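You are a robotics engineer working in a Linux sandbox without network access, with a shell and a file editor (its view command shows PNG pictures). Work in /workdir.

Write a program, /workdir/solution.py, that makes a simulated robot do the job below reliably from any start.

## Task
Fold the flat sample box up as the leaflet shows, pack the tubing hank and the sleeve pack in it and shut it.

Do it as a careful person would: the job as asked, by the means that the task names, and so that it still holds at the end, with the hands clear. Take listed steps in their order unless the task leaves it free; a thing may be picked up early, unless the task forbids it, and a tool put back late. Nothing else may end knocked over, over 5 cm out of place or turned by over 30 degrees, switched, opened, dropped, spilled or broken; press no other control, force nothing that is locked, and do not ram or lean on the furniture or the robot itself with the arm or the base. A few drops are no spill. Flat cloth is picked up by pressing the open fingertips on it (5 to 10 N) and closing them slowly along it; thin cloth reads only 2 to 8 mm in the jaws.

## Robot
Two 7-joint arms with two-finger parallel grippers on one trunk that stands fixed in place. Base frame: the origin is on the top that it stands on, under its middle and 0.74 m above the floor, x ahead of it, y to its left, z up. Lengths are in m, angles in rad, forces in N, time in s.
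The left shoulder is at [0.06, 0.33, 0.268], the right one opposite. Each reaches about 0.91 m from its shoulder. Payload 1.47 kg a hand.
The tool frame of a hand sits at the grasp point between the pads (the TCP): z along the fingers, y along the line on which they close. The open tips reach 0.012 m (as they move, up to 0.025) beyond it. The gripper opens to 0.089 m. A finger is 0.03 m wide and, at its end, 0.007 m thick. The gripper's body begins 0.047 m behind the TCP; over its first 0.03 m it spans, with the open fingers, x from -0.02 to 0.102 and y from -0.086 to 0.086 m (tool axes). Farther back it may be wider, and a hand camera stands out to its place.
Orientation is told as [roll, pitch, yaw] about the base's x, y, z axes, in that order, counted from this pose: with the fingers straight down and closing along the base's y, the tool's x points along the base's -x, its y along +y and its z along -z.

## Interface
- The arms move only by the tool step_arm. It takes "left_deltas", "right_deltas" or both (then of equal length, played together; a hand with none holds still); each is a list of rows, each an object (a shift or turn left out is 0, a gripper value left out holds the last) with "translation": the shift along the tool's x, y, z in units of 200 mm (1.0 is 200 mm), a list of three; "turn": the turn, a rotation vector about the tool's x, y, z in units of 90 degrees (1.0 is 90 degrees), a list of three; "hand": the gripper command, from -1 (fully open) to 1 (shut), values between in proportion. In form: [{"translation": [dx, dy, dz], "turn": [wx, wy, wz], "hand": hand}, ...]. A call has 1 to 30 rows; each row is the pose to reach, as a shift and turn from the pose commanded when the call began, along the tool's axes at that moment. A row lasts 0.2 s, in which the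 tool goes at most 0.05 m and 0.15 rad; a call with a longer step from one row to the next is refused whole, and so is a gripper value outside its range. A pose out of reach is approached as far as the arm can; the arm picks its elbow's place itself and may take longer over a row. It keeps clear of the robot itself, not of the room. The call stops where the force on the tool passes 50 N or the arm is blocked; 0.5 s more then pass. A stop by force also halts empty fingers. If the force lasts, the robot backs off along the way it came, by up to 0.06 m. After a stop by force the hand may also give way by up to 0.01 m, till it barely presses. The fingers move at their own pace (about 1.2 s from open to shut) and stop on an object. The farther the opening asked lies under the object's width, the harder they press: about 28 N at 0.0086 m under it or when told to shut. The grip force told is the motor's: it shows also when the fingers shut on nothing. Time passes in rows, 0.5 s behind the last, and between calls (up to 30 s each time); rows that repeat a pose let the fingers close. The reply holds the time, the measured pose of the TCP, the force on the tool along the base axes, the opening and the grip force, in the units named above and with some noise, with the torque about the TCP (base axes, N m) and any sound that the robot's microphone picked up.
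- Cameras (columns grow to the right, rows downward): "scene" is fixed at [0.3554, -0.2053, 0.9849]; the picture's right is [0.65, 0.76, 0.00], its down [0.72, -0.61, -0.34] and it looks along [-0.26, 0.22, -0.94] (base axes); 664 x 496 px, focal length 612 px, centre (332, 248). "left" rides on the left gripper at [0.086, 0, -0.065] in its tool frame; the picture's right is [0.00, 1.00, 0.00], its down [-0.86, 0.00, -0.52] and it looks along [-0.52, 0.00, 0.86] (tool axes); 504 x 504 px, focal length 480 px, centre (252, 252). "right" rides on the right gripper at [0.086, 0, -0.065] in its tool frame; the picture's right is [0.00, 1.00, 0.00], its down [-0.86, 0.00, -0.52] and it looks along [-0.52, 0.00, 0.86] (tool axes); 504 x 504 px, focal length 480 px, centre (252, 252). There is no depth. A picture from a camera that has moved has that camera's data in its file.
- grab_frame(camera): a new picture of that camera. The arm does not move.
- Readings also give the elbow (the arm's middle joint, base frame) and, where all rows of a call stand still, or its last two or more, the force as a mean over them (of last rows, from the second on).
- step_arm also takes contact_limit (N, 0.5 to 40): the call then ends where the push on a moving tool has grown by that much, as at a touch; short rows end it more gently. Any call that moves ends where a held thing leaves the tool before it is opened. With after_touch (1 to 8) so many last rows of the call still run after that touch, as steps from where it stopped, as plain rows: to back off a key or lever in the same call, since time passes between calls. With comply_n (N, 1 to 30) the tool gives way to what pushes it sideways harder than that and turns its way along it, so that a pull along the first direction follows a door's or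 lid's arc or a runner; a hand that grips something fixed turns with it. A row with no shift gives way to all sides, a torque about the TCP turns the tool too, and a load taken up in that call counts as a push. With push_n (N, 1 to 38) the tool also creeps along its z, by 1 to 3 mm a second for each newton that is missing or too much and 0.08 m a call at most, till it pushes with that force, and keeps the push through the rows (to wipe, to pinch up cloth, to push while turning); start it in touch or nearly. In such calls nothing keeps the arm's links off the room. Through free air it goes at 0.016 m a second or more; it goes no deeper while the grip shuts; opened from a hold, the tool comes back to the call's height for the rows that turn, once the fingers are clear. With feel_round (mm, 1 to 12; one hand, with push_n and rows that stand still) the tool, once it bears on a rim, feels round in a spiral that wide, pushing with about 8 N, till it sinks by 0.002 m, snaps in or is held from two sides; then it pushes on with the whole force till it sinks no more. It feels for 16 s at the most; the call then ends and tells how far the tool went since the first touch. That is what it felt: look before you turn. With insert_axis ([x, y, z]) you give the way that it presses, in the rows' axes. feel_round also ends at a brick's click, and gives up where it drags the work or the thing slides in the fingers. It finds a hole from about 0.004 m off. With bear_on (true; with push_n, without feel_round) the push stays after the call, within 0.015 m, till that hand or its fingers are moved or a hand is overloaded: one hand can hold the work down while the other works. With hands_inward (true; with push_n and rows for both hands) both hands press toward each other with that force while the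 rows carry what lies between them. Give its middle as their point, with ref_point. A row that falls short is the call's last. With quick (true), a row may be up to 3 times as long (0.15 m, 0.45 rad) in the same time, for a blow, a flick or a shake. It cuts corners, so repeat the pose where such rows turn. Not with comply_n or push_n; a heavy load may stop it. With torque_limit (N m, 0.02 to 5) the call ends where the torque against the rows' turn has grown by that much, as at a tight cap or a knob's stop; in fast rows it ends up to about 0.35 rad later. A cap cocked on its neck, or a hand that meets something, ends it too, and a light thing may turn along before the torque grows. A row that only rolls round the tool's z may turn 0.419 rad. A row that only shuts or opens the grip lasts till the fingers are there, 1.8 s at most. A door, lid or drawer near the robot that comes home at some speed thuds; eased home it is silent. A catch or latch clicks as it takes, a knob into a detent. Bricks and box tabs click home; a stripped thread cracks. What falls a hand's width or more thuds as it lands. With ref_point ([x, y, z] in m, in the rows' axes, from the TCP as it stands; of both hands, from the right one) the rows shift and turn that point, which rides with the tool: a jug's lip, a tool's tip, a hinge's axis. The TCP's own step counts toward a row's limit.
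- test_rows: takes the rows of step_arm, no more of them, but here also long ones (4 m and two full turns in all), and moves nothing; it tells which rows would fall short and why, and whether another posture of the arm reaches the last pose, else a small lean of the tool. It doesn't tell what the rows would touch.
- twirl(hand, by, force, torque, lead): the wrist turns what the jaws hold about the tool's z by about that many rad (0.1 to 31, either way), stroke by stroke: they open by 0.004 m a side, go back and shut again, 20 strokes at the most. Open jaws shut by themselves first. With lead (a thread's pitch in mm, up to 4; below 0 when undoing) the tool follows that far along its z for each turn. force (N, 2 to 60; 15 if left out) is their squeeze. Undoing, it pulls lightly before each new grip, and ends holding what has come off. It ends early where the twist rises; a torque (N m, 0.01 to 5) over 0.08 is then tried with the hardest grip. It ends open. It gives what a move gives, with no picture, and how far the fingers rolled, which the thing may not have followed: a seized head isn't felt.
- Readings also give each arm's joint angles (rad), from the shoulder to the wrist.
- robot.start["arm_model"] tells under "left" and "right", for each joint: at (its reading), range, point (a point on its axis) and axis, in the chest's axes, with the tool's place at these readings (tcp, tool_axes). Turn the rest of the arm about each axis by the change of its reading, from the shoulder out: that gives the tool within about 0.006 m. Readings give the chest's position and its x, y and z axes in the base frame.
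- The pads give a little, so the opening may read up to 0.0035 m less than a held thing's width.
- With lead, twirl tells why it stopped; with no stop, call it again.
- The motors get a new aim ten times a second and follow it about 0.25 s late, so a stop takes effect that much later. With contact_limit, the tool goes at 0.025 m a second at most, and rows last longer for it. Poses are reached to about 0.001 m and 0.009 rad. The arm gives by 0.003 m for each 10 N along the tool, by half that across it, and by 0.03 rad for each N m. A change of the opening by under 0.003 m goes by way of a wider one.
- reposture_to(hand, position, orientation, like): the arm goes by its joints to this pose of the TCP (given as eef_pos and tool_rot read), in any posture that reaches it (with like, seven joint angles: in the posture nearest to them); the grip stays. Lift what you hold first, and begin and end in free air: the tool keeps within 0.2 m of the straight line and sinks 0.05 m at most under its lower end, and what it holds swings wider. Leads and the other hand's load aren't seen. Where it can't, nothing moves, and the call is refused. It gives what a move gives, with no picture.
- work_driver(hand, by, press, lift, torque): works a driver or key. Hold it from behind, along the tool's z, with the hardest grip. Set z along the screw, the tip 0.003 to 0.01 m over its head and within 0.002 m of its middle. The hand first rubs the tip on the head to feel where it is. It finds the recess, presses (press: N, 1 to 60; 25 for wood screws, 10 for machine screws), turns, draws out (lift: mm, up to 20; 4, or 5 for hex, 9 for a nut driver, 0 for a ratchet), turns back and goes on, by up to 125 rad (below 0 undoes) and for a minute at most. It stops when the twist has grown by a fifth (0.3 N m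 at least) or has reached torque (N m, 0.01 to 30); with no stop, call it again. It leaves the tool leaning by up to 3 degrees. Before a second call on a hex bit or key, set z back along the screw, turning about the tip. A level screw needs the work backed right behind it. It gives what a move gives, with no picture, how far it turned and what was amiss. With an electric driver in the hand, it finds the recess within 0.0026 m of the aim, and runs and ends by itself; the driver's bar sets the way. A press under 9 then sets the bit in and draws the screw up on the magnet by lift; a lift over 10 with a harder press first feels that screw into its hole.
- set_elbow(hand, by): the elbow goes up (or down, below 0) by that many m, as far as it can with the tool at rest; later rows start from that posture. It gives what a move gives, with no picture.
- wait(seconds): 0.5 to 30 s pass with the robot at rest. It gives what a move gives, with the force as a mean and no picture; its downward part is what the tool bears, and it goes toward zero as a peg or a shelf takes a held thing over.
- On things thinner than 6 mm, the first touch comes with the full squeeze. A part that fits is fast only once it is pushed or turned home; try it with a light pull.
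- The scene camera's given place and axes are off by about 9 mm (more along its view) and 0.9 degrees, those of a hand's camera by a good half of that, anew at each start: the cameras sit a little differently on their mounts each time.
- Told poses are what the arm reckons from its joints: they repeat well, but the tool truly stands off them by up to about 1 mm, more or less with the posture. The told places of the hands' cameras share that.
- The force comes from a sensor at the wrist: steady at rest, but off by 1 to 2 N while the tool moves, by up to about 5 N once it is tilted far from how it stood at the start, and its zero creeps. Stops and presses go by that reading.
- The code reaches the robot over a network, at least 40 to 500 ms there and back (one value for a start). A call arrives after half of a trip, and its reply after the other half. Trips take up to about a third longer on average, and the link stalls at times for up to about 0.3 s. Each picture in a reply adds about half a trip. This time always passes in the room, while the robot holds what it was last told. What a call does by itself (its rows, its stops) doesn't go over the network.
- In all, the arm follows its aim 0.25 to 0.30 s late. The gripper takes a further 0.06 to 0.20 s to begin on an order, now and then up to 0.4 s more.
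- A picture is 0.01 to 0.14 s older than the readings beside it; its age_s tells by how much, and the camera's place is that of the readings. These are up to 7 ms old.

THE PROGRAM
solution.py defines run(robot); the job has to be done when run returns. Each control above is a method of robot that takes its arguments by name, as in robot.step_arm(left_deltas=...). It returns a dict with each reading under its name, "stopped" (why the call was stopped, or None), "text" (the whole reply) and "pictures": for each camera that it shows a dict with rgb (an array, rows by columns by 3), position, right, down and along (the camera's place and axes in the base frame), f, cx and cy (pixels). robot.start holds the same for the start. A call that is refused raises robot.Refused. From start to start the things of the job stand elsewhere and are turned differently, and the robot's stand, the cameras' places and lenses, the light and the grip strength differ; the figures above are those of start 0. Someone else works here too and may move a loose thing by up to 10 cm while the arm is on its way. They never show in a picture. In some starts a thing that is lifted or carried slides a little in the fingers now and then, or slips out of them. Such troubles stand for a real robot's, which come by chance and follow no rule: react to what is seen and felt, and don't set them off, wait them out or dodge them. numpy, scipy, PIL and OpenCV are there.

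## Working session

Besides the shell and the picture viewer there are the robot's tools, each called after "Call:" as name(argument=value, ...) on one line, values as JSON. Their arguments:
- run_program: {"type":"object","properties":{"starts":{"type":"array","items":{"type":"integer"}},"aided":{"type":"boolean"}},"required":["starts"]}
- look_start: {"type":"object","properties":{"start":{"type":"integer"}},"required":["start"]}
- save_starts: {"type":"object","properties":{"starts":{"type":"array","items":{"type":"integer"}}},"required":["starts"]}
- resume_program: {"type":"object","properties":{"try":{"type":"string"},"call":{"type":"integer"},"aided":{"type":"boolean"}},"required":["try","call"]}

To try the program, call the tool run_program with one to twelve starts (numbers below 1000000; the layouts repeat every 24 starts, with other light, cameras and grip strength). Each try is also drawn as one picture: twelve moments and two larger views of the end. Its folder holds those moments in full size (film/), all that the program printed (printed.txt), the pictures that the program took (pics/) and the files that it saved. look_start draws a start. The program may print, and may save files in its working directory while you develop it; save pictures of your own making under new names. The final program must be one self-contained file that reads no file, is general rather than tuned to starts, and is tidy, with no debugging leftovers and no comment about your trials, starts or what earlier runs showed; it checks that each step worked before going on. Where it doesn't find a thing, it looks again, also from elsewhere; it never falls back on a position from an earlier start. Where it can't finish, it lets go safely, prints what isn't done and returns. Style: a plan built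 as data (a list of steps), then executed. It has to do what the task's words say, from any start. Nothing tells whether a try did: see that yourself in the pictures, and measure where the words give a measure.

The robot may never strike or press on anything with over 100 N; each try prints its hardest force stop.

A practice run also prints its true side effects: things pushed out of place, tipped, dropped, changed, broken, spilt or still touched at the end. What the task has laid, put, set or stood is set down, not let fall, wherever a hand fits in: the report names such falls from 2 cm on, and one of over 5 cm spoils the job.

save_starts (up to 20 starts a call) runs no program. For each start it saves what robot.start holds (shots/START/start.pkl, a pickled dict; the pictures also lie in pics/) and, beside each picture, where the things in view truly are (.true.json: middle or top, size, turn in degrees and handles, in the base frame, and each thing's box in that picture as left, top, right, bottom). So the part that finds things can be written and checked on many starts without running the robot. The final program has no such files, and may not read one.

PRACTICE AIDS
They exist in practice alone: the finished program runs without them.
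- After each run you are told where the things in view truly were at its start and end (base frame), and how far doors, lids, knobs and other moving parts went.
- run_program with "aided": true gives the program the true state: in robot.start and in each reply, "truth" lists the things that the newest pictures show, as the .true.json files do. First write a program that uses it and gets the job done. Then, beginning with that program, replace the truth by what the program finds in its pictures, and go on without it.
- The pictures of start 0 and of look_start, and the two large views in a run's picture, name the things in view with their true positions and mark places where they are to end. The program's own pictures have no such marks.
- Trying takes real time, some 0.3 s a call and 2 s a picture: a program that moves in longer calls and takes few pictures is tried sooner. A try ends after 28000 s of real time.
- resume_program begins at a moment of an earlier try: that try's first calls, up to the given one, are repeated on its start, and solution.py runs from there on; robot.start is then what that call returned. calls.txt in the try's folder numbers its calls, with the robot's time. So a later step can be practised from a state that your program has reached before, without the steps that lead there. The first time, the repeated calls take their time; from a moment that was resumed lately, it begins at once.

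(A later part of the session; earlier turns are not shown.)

```bash
cd /workdir && ls && wc -l dev/*.py solution.py
```

```text
__pycache__
dev
pics
runs
shots
solution.py
start0
tmp
  118 dev/base.py
   10 dev/c1.py
   64 dev/chk.py
  188 dev/core.py
   43 dev/dbg.py
   16 dev/e1.py
   28 dev/e2.py
    9 dev/e3.py
   12 dev/e4.py
  173 dev/fold.py
   26 dev/kin.py
   46 dev/lib1.py
   52 dev/model.py
    9 dev/mont.py
   12 dev/ortho.py
    9 dev/s1.py
   51 dev/x1.py
   16 dev/x10.py
   13 dev/x11.py
   12 dev/x12.py
    8 dev/x13.py
   14 dev/x14.py
   22 dev/x2.py
   27 dev/x3.py
   32 dev/x4.py
   15 dev/x5.py
   15 dev/x6.py
   27 dev/x7.py
   24 dev/x8.py
   29 dev/x9.py
  471 solution.py
 1591 total
```

```bash
cd /workdir && cat dev/core.py dev/model.py
```

```text
import math
import re
from dataclasses import dataclass, replace

import cv2
import numpy as np
from scipy.spatial.transform import Rotation

# ---------------------------------------------------------------- geometry (mm, degrees)

DOWN = np.diag([-1.0, 1.0, -1.0])   # tool axes with the fingers straight down
TIP = 24.5                          # the shut fingertips, beyond the TCP
FULL_GAP = 88.7
UP = np.array([0.0, 0.0, 1.0])
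HANDS = ('left', 'right')
OTHER = {'left': 'right', 'right': 'left'}
GIVE = np.array([0.6, 0.5, 0.2])  # how far a hand yields per newton, along the tool's axes


def sin(a):
    return math.sin(math.radians(a))


def cos(a):
    return math.cos(math.radians(a))


def wrap(a):
    return (a + 180) % 360 - 180


def turn(axis, a):
    return Rotation.from_euler(axis, a, degrees=True).as_matrix()


def rotvec(matrix):
    return Rotation.from_matrix(matrix).as_rotvec()


def attitude(cam, lean=0, to=0):
    """Tool axes: the camera's side faces azimuth cam, then the wrist leans toward azimuth to."""
    return turn('z', to) @ turn('y', lean) @ turn('z', cam + 180 - to) @ DOWN


@dataclass(frozen=True)
class Way:
    """A waypoint of the shut fingertips; step is the travel per row, wait the rows spent there."""
    tip: np.ndarray
    axes: np.ndarray
    step: float = 40
    gap: float = None
    wait: int = 0

    def shifted(self, by, **changes):
        return replace(self, tip=self.tip + by, **changes)


@dataclass(frozen=True)
class Frame:
    """A place on the table."""
    x: float = 0
    y: float = 0
    yaw: float = 0

    @property
    def axes(self):
        return turn('z', self.yaw)

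    def to_base(self, p):
        return np.asarray(p, float) @ self.axes.T + [self.x, self.y, 0]

    def to_local(self, p):
        return (np.asarray(p, float) - [self.x, self.y, 0]) @ self.axes

    def moved(self, x=0, y=0, yaw=0):
        return Frame(*self.to_base([x, y, 0])[:2], self.yaw + yaw)

    def way(self, tip, axes, **options):
        return Way(self.to_base(tip), self.axes @ axes, **options)


class Failed(Exception):
    """A step did not work."""


# ---------------------------------------------------------------- the arms

class Arms:
    """Plays waypoints on the robot and keeps track of what it was last told."""

    def __init__(self, robot):
        self.robot = robot
        self.reply = robot.start
        self.aim = {hand: self.measured(hand) for hand in HANDS}
        self.zero = {hand: np.zeros(3) for hand in HANDS}
        self.sounds = ''

    def measured(self, hand):
        axes = Rotation.from_euler('xyz', self.reply[hand + '_tool_rot']).as_matrix() @ DOWN
        return Way(1000 * np.array(self.reply[hand + '_eef_pos']) + TIP * axes[:, 2], axes)

    def force(self, hand):
        return np.array(self.reply.get(hand + '_mean force', self.reply[hand + '_force'])) - self.zero[hand]

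    def tare(self, hand):
        self.zero[hand] = self.zero[hand] + self.force(hand)

    def gap(self, hand):
        return 1000 * self.reply[hand + '_finger_gap']

    @staticmethod
    def between(start, ways):
        """One waypoint per row."""
        out = []
        for way in ways:
            spin = rotvec(start.axes.T @ way.axes)
            count = max(1, math.ceil(np.linalg.norm(way.tip - start.tip) / way.step),
                        math.ceil(np.linalg.norm(spin) / 0.14))
            for k in range(1, count + 1):
                axes = start.axes @ Rotation.from_rotvec(spin * k / count).as_matrix()
                out.append(Way(start.tip + (way.tip - start.tip) * k / count, axes, gap=way.gap))
            out += [out[-1]] * way.wait
            start = way
        return out

    @staticmethod
    def rows(start, ways):
        out = []
        for way in ways:
            shift = way.tip - TIP * way.axes[:, 2] - start.tip + TIP * start.axes[:, 2]
            out.append({'translation': (start.axes.T @ shift / 200).tolist(),
                        'turn': (rotvec(start.axes.T @ way.axes) / (math.pi / 2)).tolist()})
            if way.gap is not None:
                out[-1]['hand'] = float(np.clip(1 - 2 * way.gap / FULL_GAP, -1, 1))
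        return out

    def go(self, paths, holding=False, **options):
        """Plays {hand: waypoints}. Returns False where a contact_limit ended the move."""
        paths = {hand: self.between(self.aim[hand], ways) for hand, ways in paths.items()}
        count = max(map(len, paths.values()))
        paths = {hand: ways + ways[-1:] * (count - len(ways)) for hand, ways in paths.items()}
        self.sounds = ''
        done = 0
        while done < count:
            part = {hand: ways[done:done + 30] for hand, ways in paths.items()}
            self.reply = self.robot.step_arm(
                **{hand + '_deltas': self.rows(self.aim[hand], ways) for hand, ways in part.items()}, **options)
            self.sounds += self.reply['text']
            self.aim.update({hand: ways[-1] for hand, ways in part.items()})
            DBG(self, paths)  # DEV
            stopped = self.reply['stopped'] or ('out of reach' in self.reply['text'] and 'out of reach')
            if stopped:
                meant, self.aim = self.aim, {hand: self.measured(hand) for hand in HANDS}
                if 'left the tool' in stopped and not holding:
                    # A finger that slides off the card counts as losing a hold: take the move up again.
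                    row = int(re.search(r'row (\d+)', stopped).group(1))
                    rest = {hand: paths[hand][done + row - 1:] if hand in paths else [meant[hand]] for hand in HANDS}
                    return self.go(rest, **options)
                if 'contact_limit' in options and self.reply['stopped']:
                    return False
                raise Failed('a move fell short: ' + stopped)
            done += 30
        return True

    def swing(self, hand, way, like=None):
        """Goes there by the joints, through free air."""
        options = {} if like is None else {'like': list(like)}
        self.reply = self.robot.reposture_to(
            hand=hand, position=((way.tip - TIP * way.axes[:, 2]) / 1000).tolist(),
            orientation=Rotation.from_matrix(way.axes @ DOWN.T).as_euler('xyz').tolist(), **options)
        self.aim[hand] = self.measured(hand)
        DBG(self, [hand], q=True)  # DEV

    def press(self, wanted, along):
        """Shifts the hands, which are in touch, till each feels {hand: (force along, force up)}."""
        plane = np.array([along, UP])
        for _ in range(8):
            paths = {}
            for hand, force in wanted.items():
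                under = max(0, -0.5 - self.measured(hand).tip[2])   # beyond its edge, the table is only imagined
                aim, miss = self.aim[hand], (plane @ self.force(hand) + [0, 3 * under] - force) @ plane
                if np.linalg.norm(miss) > 1.8 + 0.1 * np.linalg.norm(force):
                    by = aim.axes @ (GIVE * (miss @ aim.axes))
                    paths[hand] = [aim.shifted(by * min(1, 6 / np.linalg.norm(by)), step=2.5, gap=None, wait=2)]
            if not paths:
                return
            self.go(paths)
        raise Failed('the fingers found nothing firm to bear on')


# ---------------------------------------------------------------- the box

def mirrored(half):
    return half + [(-x, y) for x, y in reversed(half)]


def blank_panels():
    """name: (parent, a point of the crease, the way the panel runs from it, outline), all as the blank lies flat.

    The box's x runs along the front wall, its y from the front wall to the lid, from the middle of the floor."""
    panels = {
        'floor': (None, None, None, mirrored([(81.5, -64), (81.5, 64)])),
        'front wall': ('floor', (0, -64), (0, -1), mirrored([(83, -64), (83, -103.2)])),
        'wall top': ('front wall', (0, -103.2), (0, -1), mirrored([(83, -103.2), (83, -110.1)])),
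        'inner wall': ('wall top', (0, -110.1), (0, -1), mirrored([(79, -110.1), (76, -146.5)])),
        'back wall': ('floor', (0, 64), (0, 1), mirrored([(81.5, 64), (81.5, 103)])),
        'lid': ('back wall', (0, 103), (0, 1), mirrored([(77, 103), (77, 221)])),
        'flap': ('lid', (0, 221), (0, 1), mirrored([(70, 221), (70, 239), (60, 251.5)])),
    }
    for s, side in ((1, 'right'), (-1, 'left')):
        def flip(points):
            return [(s * x, y) for x, y in points]
        panels[side + ' side'] = ('floor', (s * 81.5, 0), (s, 0),
                                  flip([(81.5, -60.7), (120.5, -60.7), (120.5, 60.7), (81.5, 60.7)]))
        panels[side + ' front ear'] = (side + ' side', (0, -60.7), (0, -1),
                                       flip([(84, -60.7), (119.5, -60.7), (119.5, -90), (108.5, -110), (84, -110)]))
        panels[side + ' back ear'] = (side + ' side', (0, 60.7), (0, 1),
                                      flip([(84, 60.7), (119.5, 60.7), (119.5, 86), (108.5, 105.5), (84, 105.5)]))
        panels[side + ' wing'] = ('lid', (s * 77, 0), (s, 0),
                                  flip([(77, 109), (90, 114), (101, 126), (107, 143), (107, 202), (77, 213)]))
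    return panels


PANELS = blank_panels()


def panel_pose(name, angles):
    """The turn and shift that take a panel from the flat blank to its place, given the creases' angles."""
    parent, point, runs, _ = PANELS[name]
    if parent is None:
        return np.eye(3), np.zeros(3)
    axes, shift = panel_pose(parent, angles)
    pivot = np.array([*point, 1.5])
    fold = Rotation.from_rotvec(np.cross([*runs, 0], [0, 0, 1]) * math.radians(angles.get(name, 0))).as_matrix()
    return axes @ fold, shift + axes @ (pivot - fold @ pivot)


def on_panel(name, angles, points):
    axes, shift = panel_pose(name, angles)
    return np.asarray(points, float) @ axes.T + shift
```

```bash
cd /workdir && cat dev/fold.py dev/dbg.py dev/x14.py dev/mk.sh dev/last.sh
```

```text
def heading(az):
    return np.array([cos(az), sin(az), 0.0])


def finger_reach(axes, direction):
    """How far the shut fingers stand out from their middle in that direction."""
    x, y, _ = np.abs(direction @ axes)
    return max(15.5 * x + 6.5 * y, 8 * x + 12.5 * y)


def finger_drop(axes):
    """How far the lowest corner of the shut fingertips lies under their middle."""
    return 15.5 * abs(axes[2, 0]) + 6.5 * abs(axes[2, 1])


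HAND_AT = {1: 'left', -1: 'right'}   # the hand that works at the box's +x and -x side
HOLD = 33                            # the force that holds the blank down
SIDES_PLACE = Frame(225, 0, 90)
LID_PLACE = Frame(225, -60, 0)


class Job:
    def __init__(self, robot):
        self.robot = robot
        self.arms = Arms(robot)
        self.box = None
        D.job = self  # DEV

    def go(self, hand, *ways, **options):
        return self.arms.go({hand: list(ways)}, **options)

    def at(self, tip, axes, **options):
        return self.box.way(tip, axes, **options)

    def above(self, hand, z, **options):
        aim = self.arms.aim[hand]
        return Way(np.array([*aim.tip[:2], z]), aim.axes, **options)

    def hold_down(self, hand, xy, axes, az=0, brace=8, newtons=HOLD, over=75):
        low = 3 + finger_drop(axes)
        self.go(hand, self.at([*xy, over], axes, gap=0), self.at([*xy, low + 4], axes, wait=2))
        self.arms.tare(hand)
        self.go(hand, self.at([*xy, low - 2], axes, step=2), self.at([*xy, low - newtons / 5.5], axes, step=3, wait=2))
        self.arms.press({hand: (-brace, newtons)}, self.box.axes @ heading(az))

    def ease(self, hand):
        """Halves the force with which a finger presses."""
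        aim = self.arms.aim[hand]
        self.go(hand, aim.shifted((self.arms.measured(hand).tip - aim.tip) / 2, step=3))

    def let_go(self, hand, z=75):
        """Takes the strain off a finger that presses, without dragging the card, and lifts it."""
        now = self.arms.measured(hand)
        self.go(hand, Way(now.tip + UP, self.arms.aim[hand].axes, step=4), Way(np.array([*now.tip[:2], z]), self.arms.aim[hand].axes))

    def beside(self, az, hinge, along, axes):
        """Waypoints for fingers that face the panel whose crease lies at distance hinge toward azimuth az.

        They are given by the distance of the fingers from the crease and their height over the table."""
        out = heading(az)
        offset = out * (hinge + finger_reach(axes, out)) + heading(az + 90) * along + UP * finger_drop(axes)
        return lambda u, z, **options: self.at(offset + out * u + UP * z, axes, **options)

    def lift_edge(self, hand, az, hinge, length, along, axes, push=16, clear=7):
        """Bears on the cut edge of a flat panel and takes it up by friction, till its crease is broken."""
        at, outward = self.beside(az, hinge, along, axes), self.box.axes @ heading(az)
        self.go(hand, at(length + clear, 70, gap=0), at(length + clear, 8), at(length + clear, 2.5, step=3, wait=2))
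        self.arms.tare(hand)
        self.go(hand, at(length + 7, 2.5, step=8), at(length + 7, -1, step=1), at(length, -1, step=4), at(length - push / 2.5, -1.5, step=2, wait=2))
        self.arms.press({hand: (push, 3), OTHER[hand]: (-push / 2, 7 + 1.6 * push)}, outward)
        start = self.arms.aim[hand]
        self.go(hand, *[start.shifted(length * ((cos(a) - 1) * outward + sin(a) * UP), step=4) for a in range(3, 52, 3)])
        if np.linalg.norm(self.arms.force(hand)) < 1.8:
            raise Failed('the finger slid off the edge')

    @staticmethod
    def off_edge(at, length):
        return at(length * cos(50) + 4, length * sin(50) + 3, step=5), at(length + 7, length * sin(50) + 3, step=15)

    def push_over(self, hand, az, hinge, length, along, axes, angle):
        """Gets behind a panel that stands up a little and pushes it over to that angle."""
        at, arm = self.beside(az, hinge, along, axes), 0.8 * length
        ways = [*self.off_edge(at, length), at(length + 7, 5, step=20), at(length - 2, 5, step=10)]
        for a in range(25, 91, 13):
            ways.append(at(length * cos(a) + 1.5 * sin(a) - 4 + a / 30, np.clip(length * sin(a) - 9, 5, arm), step=8))
        for a in np.arange(angle, 95, -9)[::-1]:
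            ways.append(at(arm * cos(a) + 1.5 * sin(a) - 1.5, 1.5 + arm * sin(a) - 1.5 * cos(a), step=6 if a < 140 else 1))
        self.go(hand, *ways[:-1], replace(ways[-1], wait=4))
        if np.linalg.norm(self.arms.force(hand)) < 2:
            raise Failed('the finger slid off the panel')
        self.go(hand, at(5, arm + 3, step=15), at(length - 5, arm + 3, step=15), at(length, 70))

    def fold_ear(self, hand, side, end, axes, angle):
        def at(a, z=5.5, step=15):
            normal = np.array([side * cos(a), end * sin(a), 0])
            return self.at(np.array([side * 81.5, end * 60.7, z]) + 28 * np.array([-side * sin(a), end * cos(a), 0])
                           + normal * (1.5 + finger_reach(axes, normal)), axes, step=step, gap=0)

        self.go(hand, at(-62, 65, 40), *map(at, range(-62, angle, 15)), replace(at(angle, step=5), wait=3),
                *map(at, (150, 120, 90, 70)), at(70, 65, 30))

    def slide_box(self, hand, goal, lift=0):
        """Takes the gripped box to a new place."""
        start, aim = self.box, self.arms.aim[hand]
        tip, axes = start.to_local(aim.tip), start.axes.T @ aim.axes
        count = int(abs(goal.yaw - start.yaw) / 7) + 1
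        places = np.linspace([start.x, start.y, start.yaw], [goal.x, goal.y, goal.yaw], count + 1)[1:]
        self.box = goal
        self.go(hand, *[Frame(*p).way(tip + lift * UP, axes, step=15) for p in places], goal.way(tip, axes, step=10))

    def crease_ear(self):
        anvil, lifter = attitude(-90, 35, 180), attitude(-90, 35, 0)
        self.arms.go({'right': [self.at([80, -35, 75], anvil, gap=0)], 'left': [self.at([120, -135, 75], lifter, gap=0)]})
        self.hold_down('right', (102, -35), anvil, -90, 4, 20, over=30)
        self.lift_edge('left', -90, 60.7, 49.3, 92, lifter, 8)
        self.go('left', *self.off_edge(self.beside(-90, 60.7, 92, lifter), 49.3), self.at([130, -140, 70], lifter))
        self.let_go('right', 20)
        self.go('right', self.at([-60, -60, 80], attitude(-90, 20, 180)))

    def slide_by_ear(self, goal):
        axes = attitude(0, 42, -90)

        def grip(u, back=0, **options):
            return self.at([101, -60.7 - u * cos(48) - back, 1.5 + u * sin(48)], axes, **options)

        self.go('left', grip(80, 25, gap=30), grip(26, 38), grip(26, step=8, wait=1))
        self.go('left', grip(26, gap=0))
        self.slide_box('left', goal)
        self.go('left', grip(26, gap=30))
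        self.go('left', grip(26, 30, step=12), grip(90, 20))

    def raise_side(self, side):
        hand, az = HAND_AT[side], 90 - 90 * side
        self.hold_down(OTHER[hand], (-side * 26, 20), attitude(az + 180, 28, az + 180), az)
        self.lift_edge(hand, az, 81.5, 39, side * 20, attitude(az - side * 15))
        self.ease(OTHER[hand])
        self.push_over(hand, az, 81.5, 39, side * 20, attitude(az - side * 15), 164)

    def fold_ears(self, side):
        hand, axes = HAND_AT[side], attitude(90 - 90 * side)
        self.fold_ear(hand, side, 1, axes, 160)
        self.fold_ear(hand, side, -1, axes, 180)
        see(self, hand)  # DEV
        self.go(hand, *[self.at([side * x, 0, z], axes, **options) for x, z, options in (
            (120, 65, {}), (120, 33, {}), (108, 33, {'step': 10}), (96.5, 33, {'step': 3, 'wait': 3}))])
        self.go(hand, self.at([side * 106, 0, 33], axes, step=3), self.at([side * 115, 0, 70], axes))

    def raise_front_wall(self):
        axes = attitude(-75)
        self.lift_edge('right', -90, 103.2, 43.3, 0, axes)
        self.push_over('right', -90, 103.2, 43.3, 0, axes, 115)
        self.lift_edge('right', -90, 64, 40.7, 0, axes, clear=32)
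        at = self.beside(-90, 64, 0, axes)
        self.go('right', at(2, 30, step=3, wait=2), at(50, 30, step=12), at(60, 60))

    def fold_wing(self, side):
        hand, az = HAND_AT[-side], 90 - 90 * side
        self.hold_down(OTHER[hand], (-side * 26, 172), attitude(az + 180, 28, az + 180), az)
        self.lift_edge(hand, az, 77, 30, side * 172, attitude(az + side * 15))
        self.ease(OTHER[hand])
        self.push_over(hand, az, 77, 30, side * 172, attitude(az + side * 15), 166)

    def fold_flap(self):
        self.hold_down('right', (25, 130), attitude(0, 28, -90), 90)
        self.lift_edge('left', 90, 221, 30.5, -25, attitude(75))
        self.ease('right')
        self.push_over('left', 90, 221, 30.5, -25, attitude(75), 172)

    def straddle(self, y, z, lean, gap=33, **options):
        middle = np.array([-10, y + gap / 2 * cos(lean), z + gap / 2 * sin(lean)])
        return self.at(middle, attitude(0, lean, -90), gap=gap, **options)


# ---- DEV
np.set_printoptions(precision=1, suppress=True)
LOG = open('log.txt', 'w')
def log(*a): print(*a, file=LOG, flush=True)
SHORT = {'right side': 'RS', 'left side': 'LS', 'right front ear': 'RFE', 'left front ear': 'LFE', 'right back ear': 'RBE', 'left back ear': 'LBE',
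         'front wall': 'FW', 'wall top': 'WT', 'inner wall': 'IW', 'back wall': 'BW', 'lid': 'LID', 'lid flap': 'FLAP', 'right lid wing': 'RW', 'left lid wing': 'LW'}
STATE = open('state.txt', 'w')
DATA = open('data.txt', 'w')
class D: n = 0; job = None; tag = ''; quiet = False
def DBG(arms, hands, q=False):
    D.n += 1; f = getattr(D.job, 'box', None) or Frame(); r = arms.reply
    s = f"#{D.n} {r['time']:.0f}s {D.tag}"; D.tag = ''
    for h in hands:
        m = arms.measured(h)
        s += f" | {h[0]} {f.to_local(m.tip)} e{(m.tip - arms.aim[h].tip) @ f.axes} F{arms.force(h) @ f.axes} g{arms.gap(h):.1f}"
        print(repr((D.n, h, [float(v) for v in r[h + '_joint angles']], (m.tip - arms.aim[h].tip).round(2).tolist(), rotvec(m.axes @ arms.aim[h].axes.T).round(4).tolist(), arms.force(h).tolist(), list(r[h + '_wrist_torque']), m.tip.round(2).tolist(), m.axes[:, 2].round(4).tolist())), file=DATA, flush=True)
        if q: s += ' q' + str(np.round(np.degrees(r[h + '_joint angles'])).astype(int))
    extra = [l[:230] for l in r['text'].split('\n') if not l.startswith(('left_', 'right_', 'chest', 'time', 'stops so', 'left joints', 'right joints'))]
    log(s.replace('  ', ' ').replace('  ', ' ').replace('[ ', '['), *extra); keep(D.job)
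def keep(job):
    f = job.box or Frame()
    print(repr((D.n, [float(f.x), float(f.y), float(f.yaw)], {h: (w.tip.tolist(), w.axes.tolist()) for h, w in job.arms.aim.items()})), file=STATE, flush=True)
def resume(robot):
    j = Job(robot); n, f, aims = RESUME; D.n = n; j.box = Frame(*f)
    if aims: j.arms.aim = {h: Way(np.array(t), np.array(R)) for h, (t, R) in aims.items()}
    return j
def truth_frame(truth):
    t = [t for t in truth if t['name'] == 'flat sample box']
    if not t: return None
    t = t[0]; f = Frame(1000 * t['centre'][0], 1000 * t['centre'][1], t['yaw'])
    return f
def see(job, *cams):
    out = {}; f = None
    for c in cams:
        r = job.robot.grab_frame(camera=c); D.n += 1
        for t in r.get('truth', []):
            n = t['name'].replace('flat sample box ', '')
            if n in SHORT: out[SHORT[n]] = round(t['now'])
            if n == 'flat sample box': f = truth_frame([t]); out['box'] = (np.round(job.box.to_local(1000 * np.array(t['centre']))).tolist(), round(wrap(t['yaw'] - job.box.yaw)), t['tilt'])
    log(f'#{D.n} SEE', ' '.join(f'{k}={v}' for k, v in sorted(out.items()))); keep(job)
    return f
def run(robot):
    j = resume(robot); a = j.arms; A = attitude
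    j.box = Frame(279, -2, 90)
    a.go({'left': [Way(np.array([300., 280, 160]), A(30))], 'right': [j.at([-10, -60.5, 70], A(0), gap=26)]})
    j.go('right', j.at([-10, -60.5, 14], A(0), step=10)); j.go('right', j.at([-10, -60.5, 14], A(0), gap=0))
    j.slide_box('right', Frame(285, -35, 55)); j.slide_box('right', LID_PLACE)
    j.go('right', j.at([-10, -60.5, 14], A(0), gap=26)); j.go('right', j.at([-10, -60.5, 80], A(0), step=15)); j.box = see(j, 'right')
    a.go({'left': [j.at([-10, 200, 120], A(90), gap=0), j.at([-120, 172, 80], A(165))], 'right': [j.at([60, 60, 80], A(0, 28, 0), gap=0)]})
    j.fold_wing(-1); see(j, 'left')
    j.let_go('right', 60); j.go('right', j.at([25, 110, 75], A(0, 28, -90))); j.go('left', j.at([-70, 220, 80], A(130)), j.at([25, 275, 80], A(75)))
    j.fold_flap(); see(j, 'left')
    j.let_go('right', 75); a.go({'right': [j.at([130, 130, 80], A(15))], 'left': [j.at([-30, 230, 80], A(130, 14, 180)), j.at([-60, 180, 80], A(180, 28, 180))]})
    j.fold_wing(1); see(j, 'right')
    j.let_go('left', 75); see(j, 'left', 'scene')
#!/bin/bash
# mk.sh experiment.py [run call]
cd /workdir
{ cat dev/core.py dev/model.py dev/fold.py dev/dbg.py
if [ -n "$2" ]; then echo "RESUME = $(grep "^($3, " $(find runs/$2* -name state.txt) | tail -1)"; fi
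cat $1; } > solution.py
python3 -m py_compile solution.py; date
#!/bin/bash
# last.sh [from-line] : logs of the newest run (all its starts)
n=$(ls /workdir/runs | tail -1 | cut -c1-3)
for d in /workdir/runs/${n}_*; do echo $d; tail -n +${1:-1} $d/log.txt | cut -c1-${2:-210}; done; date
```

Call:
resume_program(try="runs/057_start3", call=137, aided=true)

```text
start 3: the program crashed; ended at 323 s after 17 calls; force stops 0; side effects: flat box lid is still touched; picture: runs/058_start3/film.png
truly, at the start (base frame, m): flat sample box middle [0.197, -0.048, 0.002], turned 94.0 degrees; tubing hank middle [0.203, -0.279, 0.009], turned -18.0 degrees; flat sample box inside top [0.195, -0.048, 0.003], turned 94.0 degrees; sleeve pack middle [0.032, 0.187, 0.013], turned 43.0 degrees; flat sample box right front ear middle [0.276, 0.058, 0.002], turned to -0.0 degrees (shut 90.0, open 0.0); flat sample box inner wall middle [0.326, -0.04, 0.002], turned to 0.0 degrees (shut 90.0, open 0.0); flat sample box wall top middle [0.304, -0.041, 0.002], turned to -0.0 degrees (shut 90.0, open 0.0); flat sample box front wall middle [0.281, -0.043, 0.002], turned to -0.0 degrees (shut 90.0, open 0.0); flat sample box right side middle [0.191, 0.053, 0.002], turned to 0.0 degrees (shut 90.0, open 0.0); flat sample box left front ear middle [0.288, -0.144, 0.002], turned to -0.0 degrees (shut 90.0, open 0.0); flat sample box right back ear middle [0.108, 0.047, 0.002], turned to 0.0 degrees (shut 90.0, open 0.0); flat sample box left side middle [0.203, -0.149, 0.002], turned to 0.0 degrees (shut 90.0, open 0.0); flat sample box back wall middle [0.113, -0.053, 0.002], turned to -0.0 degrees (shut 90.0, open 0.0); flat sample box left back ear middle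 [0.121, -0.154, 0.002], turned to 0.0 degrees (shut 90.0, open 0.0)
truly, at the end (base frame, m): flat sample box middle [0.225, -0.06, 0.002], turned 0.0 degrees; tubing hank middle [0.203, -0.279, 0.009], turned -18.0 degrees; flat sample box inside top [0.225, -0.058, 0.003], turned 0.0 degrees; sleeve pack middle [0.032, 0.187, 0.013], turned 43.0 degrees; flat sample box lid middle [0.225, 0.103, 0.001], turned to 0.1 degrees (shut 90.0, open 0.0); flat sample box right lid wing middle [0.316, 0.105, 0.001], turned to 0.3 degrees (shut 90.0, open 0.0); flat sample box left lid wing middle [0.134, 0.105, 0.002], turned to 0.1 degrees (shut 90.0, open 0.0); flat sample box lid flap middle [0.225, 0.177, 0.001], turned to 0.2 degrees (shut 90.0, open 0.0); flat sample box back wall middle [0.225, 0.024, 0.002], turned to -0.1 degrees (shut 90.0, open 0.0); flat sample box right back ear middle [0.285, 0.006, 0.021], turned to 78.4 degrees (shut 90.0, open 0.0); flat sample box left back ear middle [0.165, 0.005, 0.021], turned to 78.8 degrees (shut 90.0, open 0.0); flat sample box right side middle [0.307, -0.059, 0.021], turned to 88.7 degrees (shut 90.0, open 0.0); flat sample box left side middle [0.143, -0.06, 0.021], turned to 88.7 degrees (shut 90.0, open 0.0); flat sample box inner wall middle [0.225, -0.117, 0.022], turned to 92.6 degrees (shut 90.0, open 0.0); flat sample box wall top middle [0.225, -0.121, 0.041], turned to 86.4 degrees (shut 90.0, open 0.0); flat sample box front wall middle [0.225, -0.124, 0.021], turned to 89.2 degrees (shut 90.0, open 0.0)
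truly, parts that move: flat sample box right front ear turns from 90 (shut) to 0 (open) degrees: -0 at the start, -0 to -0 on the way, -0 at the end; flat sample box inner wall turns from 90 (shut) to 0 (open) degrees: 0 at the start, 0 to 99.8 on the way, 92.6 at the end; flat sample box wall top turns from 90 (shut) to 0 (open) degrees: -0 at the start, -0 to 86.7 on the way, 86.4 at the end; flat sample box front wall turns from 90 (shut) to 0 (open) degrees: -0 at the start, -0 to 89.4 on the way, 89.2 at the end; flat sample box right side turns from 90 (shut) to 0 (open) degrees: 0 at the start, 0 to 88.7 on the way, 88.7 at the end; flat sample box left front ear turns from 90 (shut) to 0 (open) degrees: -0 at the start, -0 to -0 on the way, -0 at the end; flat sample box right back ear turns from 90 (shut) to 0 (open) degrees: 0 at the start, 0 to 78.4 on the way, 78.4 at the end; flat sample box left side turns from 90 (shut) to 0 (open) degrees: 0 at the start, 0 to 88.7 on the way, 88.7 at the end
Traceback (most recent call last):
  File "solution.py", line 466, in run
    j.fold_wing(-1); see(j, 'left')
    ~~~~~~~~~~~^^^^
  File "solution.py", line 401, in fold_wing
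    self.lift_edge(hand, az, 77, 30, side * 172, attitude(az + side * 15))
    ~~~~~~~~~~~~~~^^^^^^^^^^^^^^^^^^^^^^^^^^^^^^^^^^^^^^^^^^^^^^^^^^^^^^^^
  File "solution.py", line 309, in lift_edge
    self.go(hand, at(length + clear, 70, gap=0), at(length + clear, 8), at(length + clear, 2.5, step=3, wait=2))
    ~~~~~~~^^^^^^^^^^^^^^^^^^^^^^^^^^^^^^^^^^^^^^^^^^^^^^^^^^^^^^^^^^^^^^^^^^^^^^^^^^^^^^^^^^^^^^^^^^^^^^^^^^^^^
  File "solution.py", line 272, in go
    return self.arms.go({hand: list(ways)}, **options)
           ~~~~~~~~~~~~^^^^^^^^^^^^^^^^^^^^^^^^^^^^^^^
  File "solution.py", line 161, in go
    raise Failed('a move fell short: ' + stopped)
<run_path>.Failed: a move fell short: out of reach
```

```bash
cd /workdir && sh dev/last.sh 1 200
```

```text
/workdir/runs/058_start3
#138 291s | l [282.1 -21.3 158.6] e[0.1 -0.3 -1.4] F[-0.3 -0.1 -0.6] g0.0 | r [-10.2 -60.5 70. ] e[-0.2 -0. 0. ] F[0.1 0.4 0. ] g26.0
#139 293s | r [-10. -60.2 13.2] e[-0. 0.3 -0.8] F[-0.1 0.1 0. ] g26.0
#140 294s | r [-10.3 -60.1 13.2] e[-0.3 0.4 -0.8] F[-0.2 -0. 0.2] g9.5
#141 297s | r [-10.3 -60.6 13.7] e[-0.3 -0.1 -0.3] F[0. 0.1 0.2] g9.5
#142 301s | r [-10. -60.4 13.4] e[0. 0.1 -0.6] F[-0.1 -0.3 0. ] g9.5
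#143 302s | r [-9.9 -61.3 13.3] e[0.1 -0.8 -0.7] F[-0.1 -0.2 -0.1] g25.5
#144 304s | r [-9.7 -60.6 80. ] e[0.3 -0.1 0. ] F[-0.2 0.3 0.4] g25.5
#145 SEE BW=0 FLAP=0 FW=89 IW=93 LBE=79 LID=0 LS=89 RBE=78 RS=89 RW=0 WT=86 box=([0.0, -1.0, 2.0], 0, 0)
#146 309s | l [-120.1 171.7 79.2] e[-0.1 -0.3 -0.8] F[0. 0. -0.1] g0.0 | r [60.3 59.8 79.8] e[0.3 -0.2 -0.2] F[-0.2 -0.1 -0.4] g0.0
#147 312s | r [26.2 171.9 13.7] e[0.2 -0.1 -0.6] F[-0.2 0.2 -0.6] g0.0
#148 314s | r [27. 172.7 9.1] e[1. 0.7 4.8] F[-2. -3.1 11.2] g0.0
#149 315s | r [26.9 172.7 8.9] e[2.4 0.7 9.3] F[-3.3 -7. 22.7] g0.0
#150 317s | r [26.9 172.8 8.8] e[6.4 0.8 10.3] F[1.2 -6.4 23.2] g0.0
#151 319s | r [26.8 172.8 8.7] e[8.2 0.8 11.8] F[3. -6.5 24.1] g0.0
#152 320s | r [26.8 172.8 8.7] e[9.4 0.8 13.5] F[3.5 -7.8 27.9] g0.0
#153 321s | r [26.8 173. 8.6] e[10.8 1. 14.1] F[4.2 -8.5 29.9] g0.0
#154 323s | l [-130.4 171.9 36.2] e[0.3 -0.1 33.7] F[-0.1 -0.1 -0.4] g0.0 left hand out of reach, approached as far as the arm can: row 3 (row 3: joint 1 at its end (1 is at the shoulder); short by 0.
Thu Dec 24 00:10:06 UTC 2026
```

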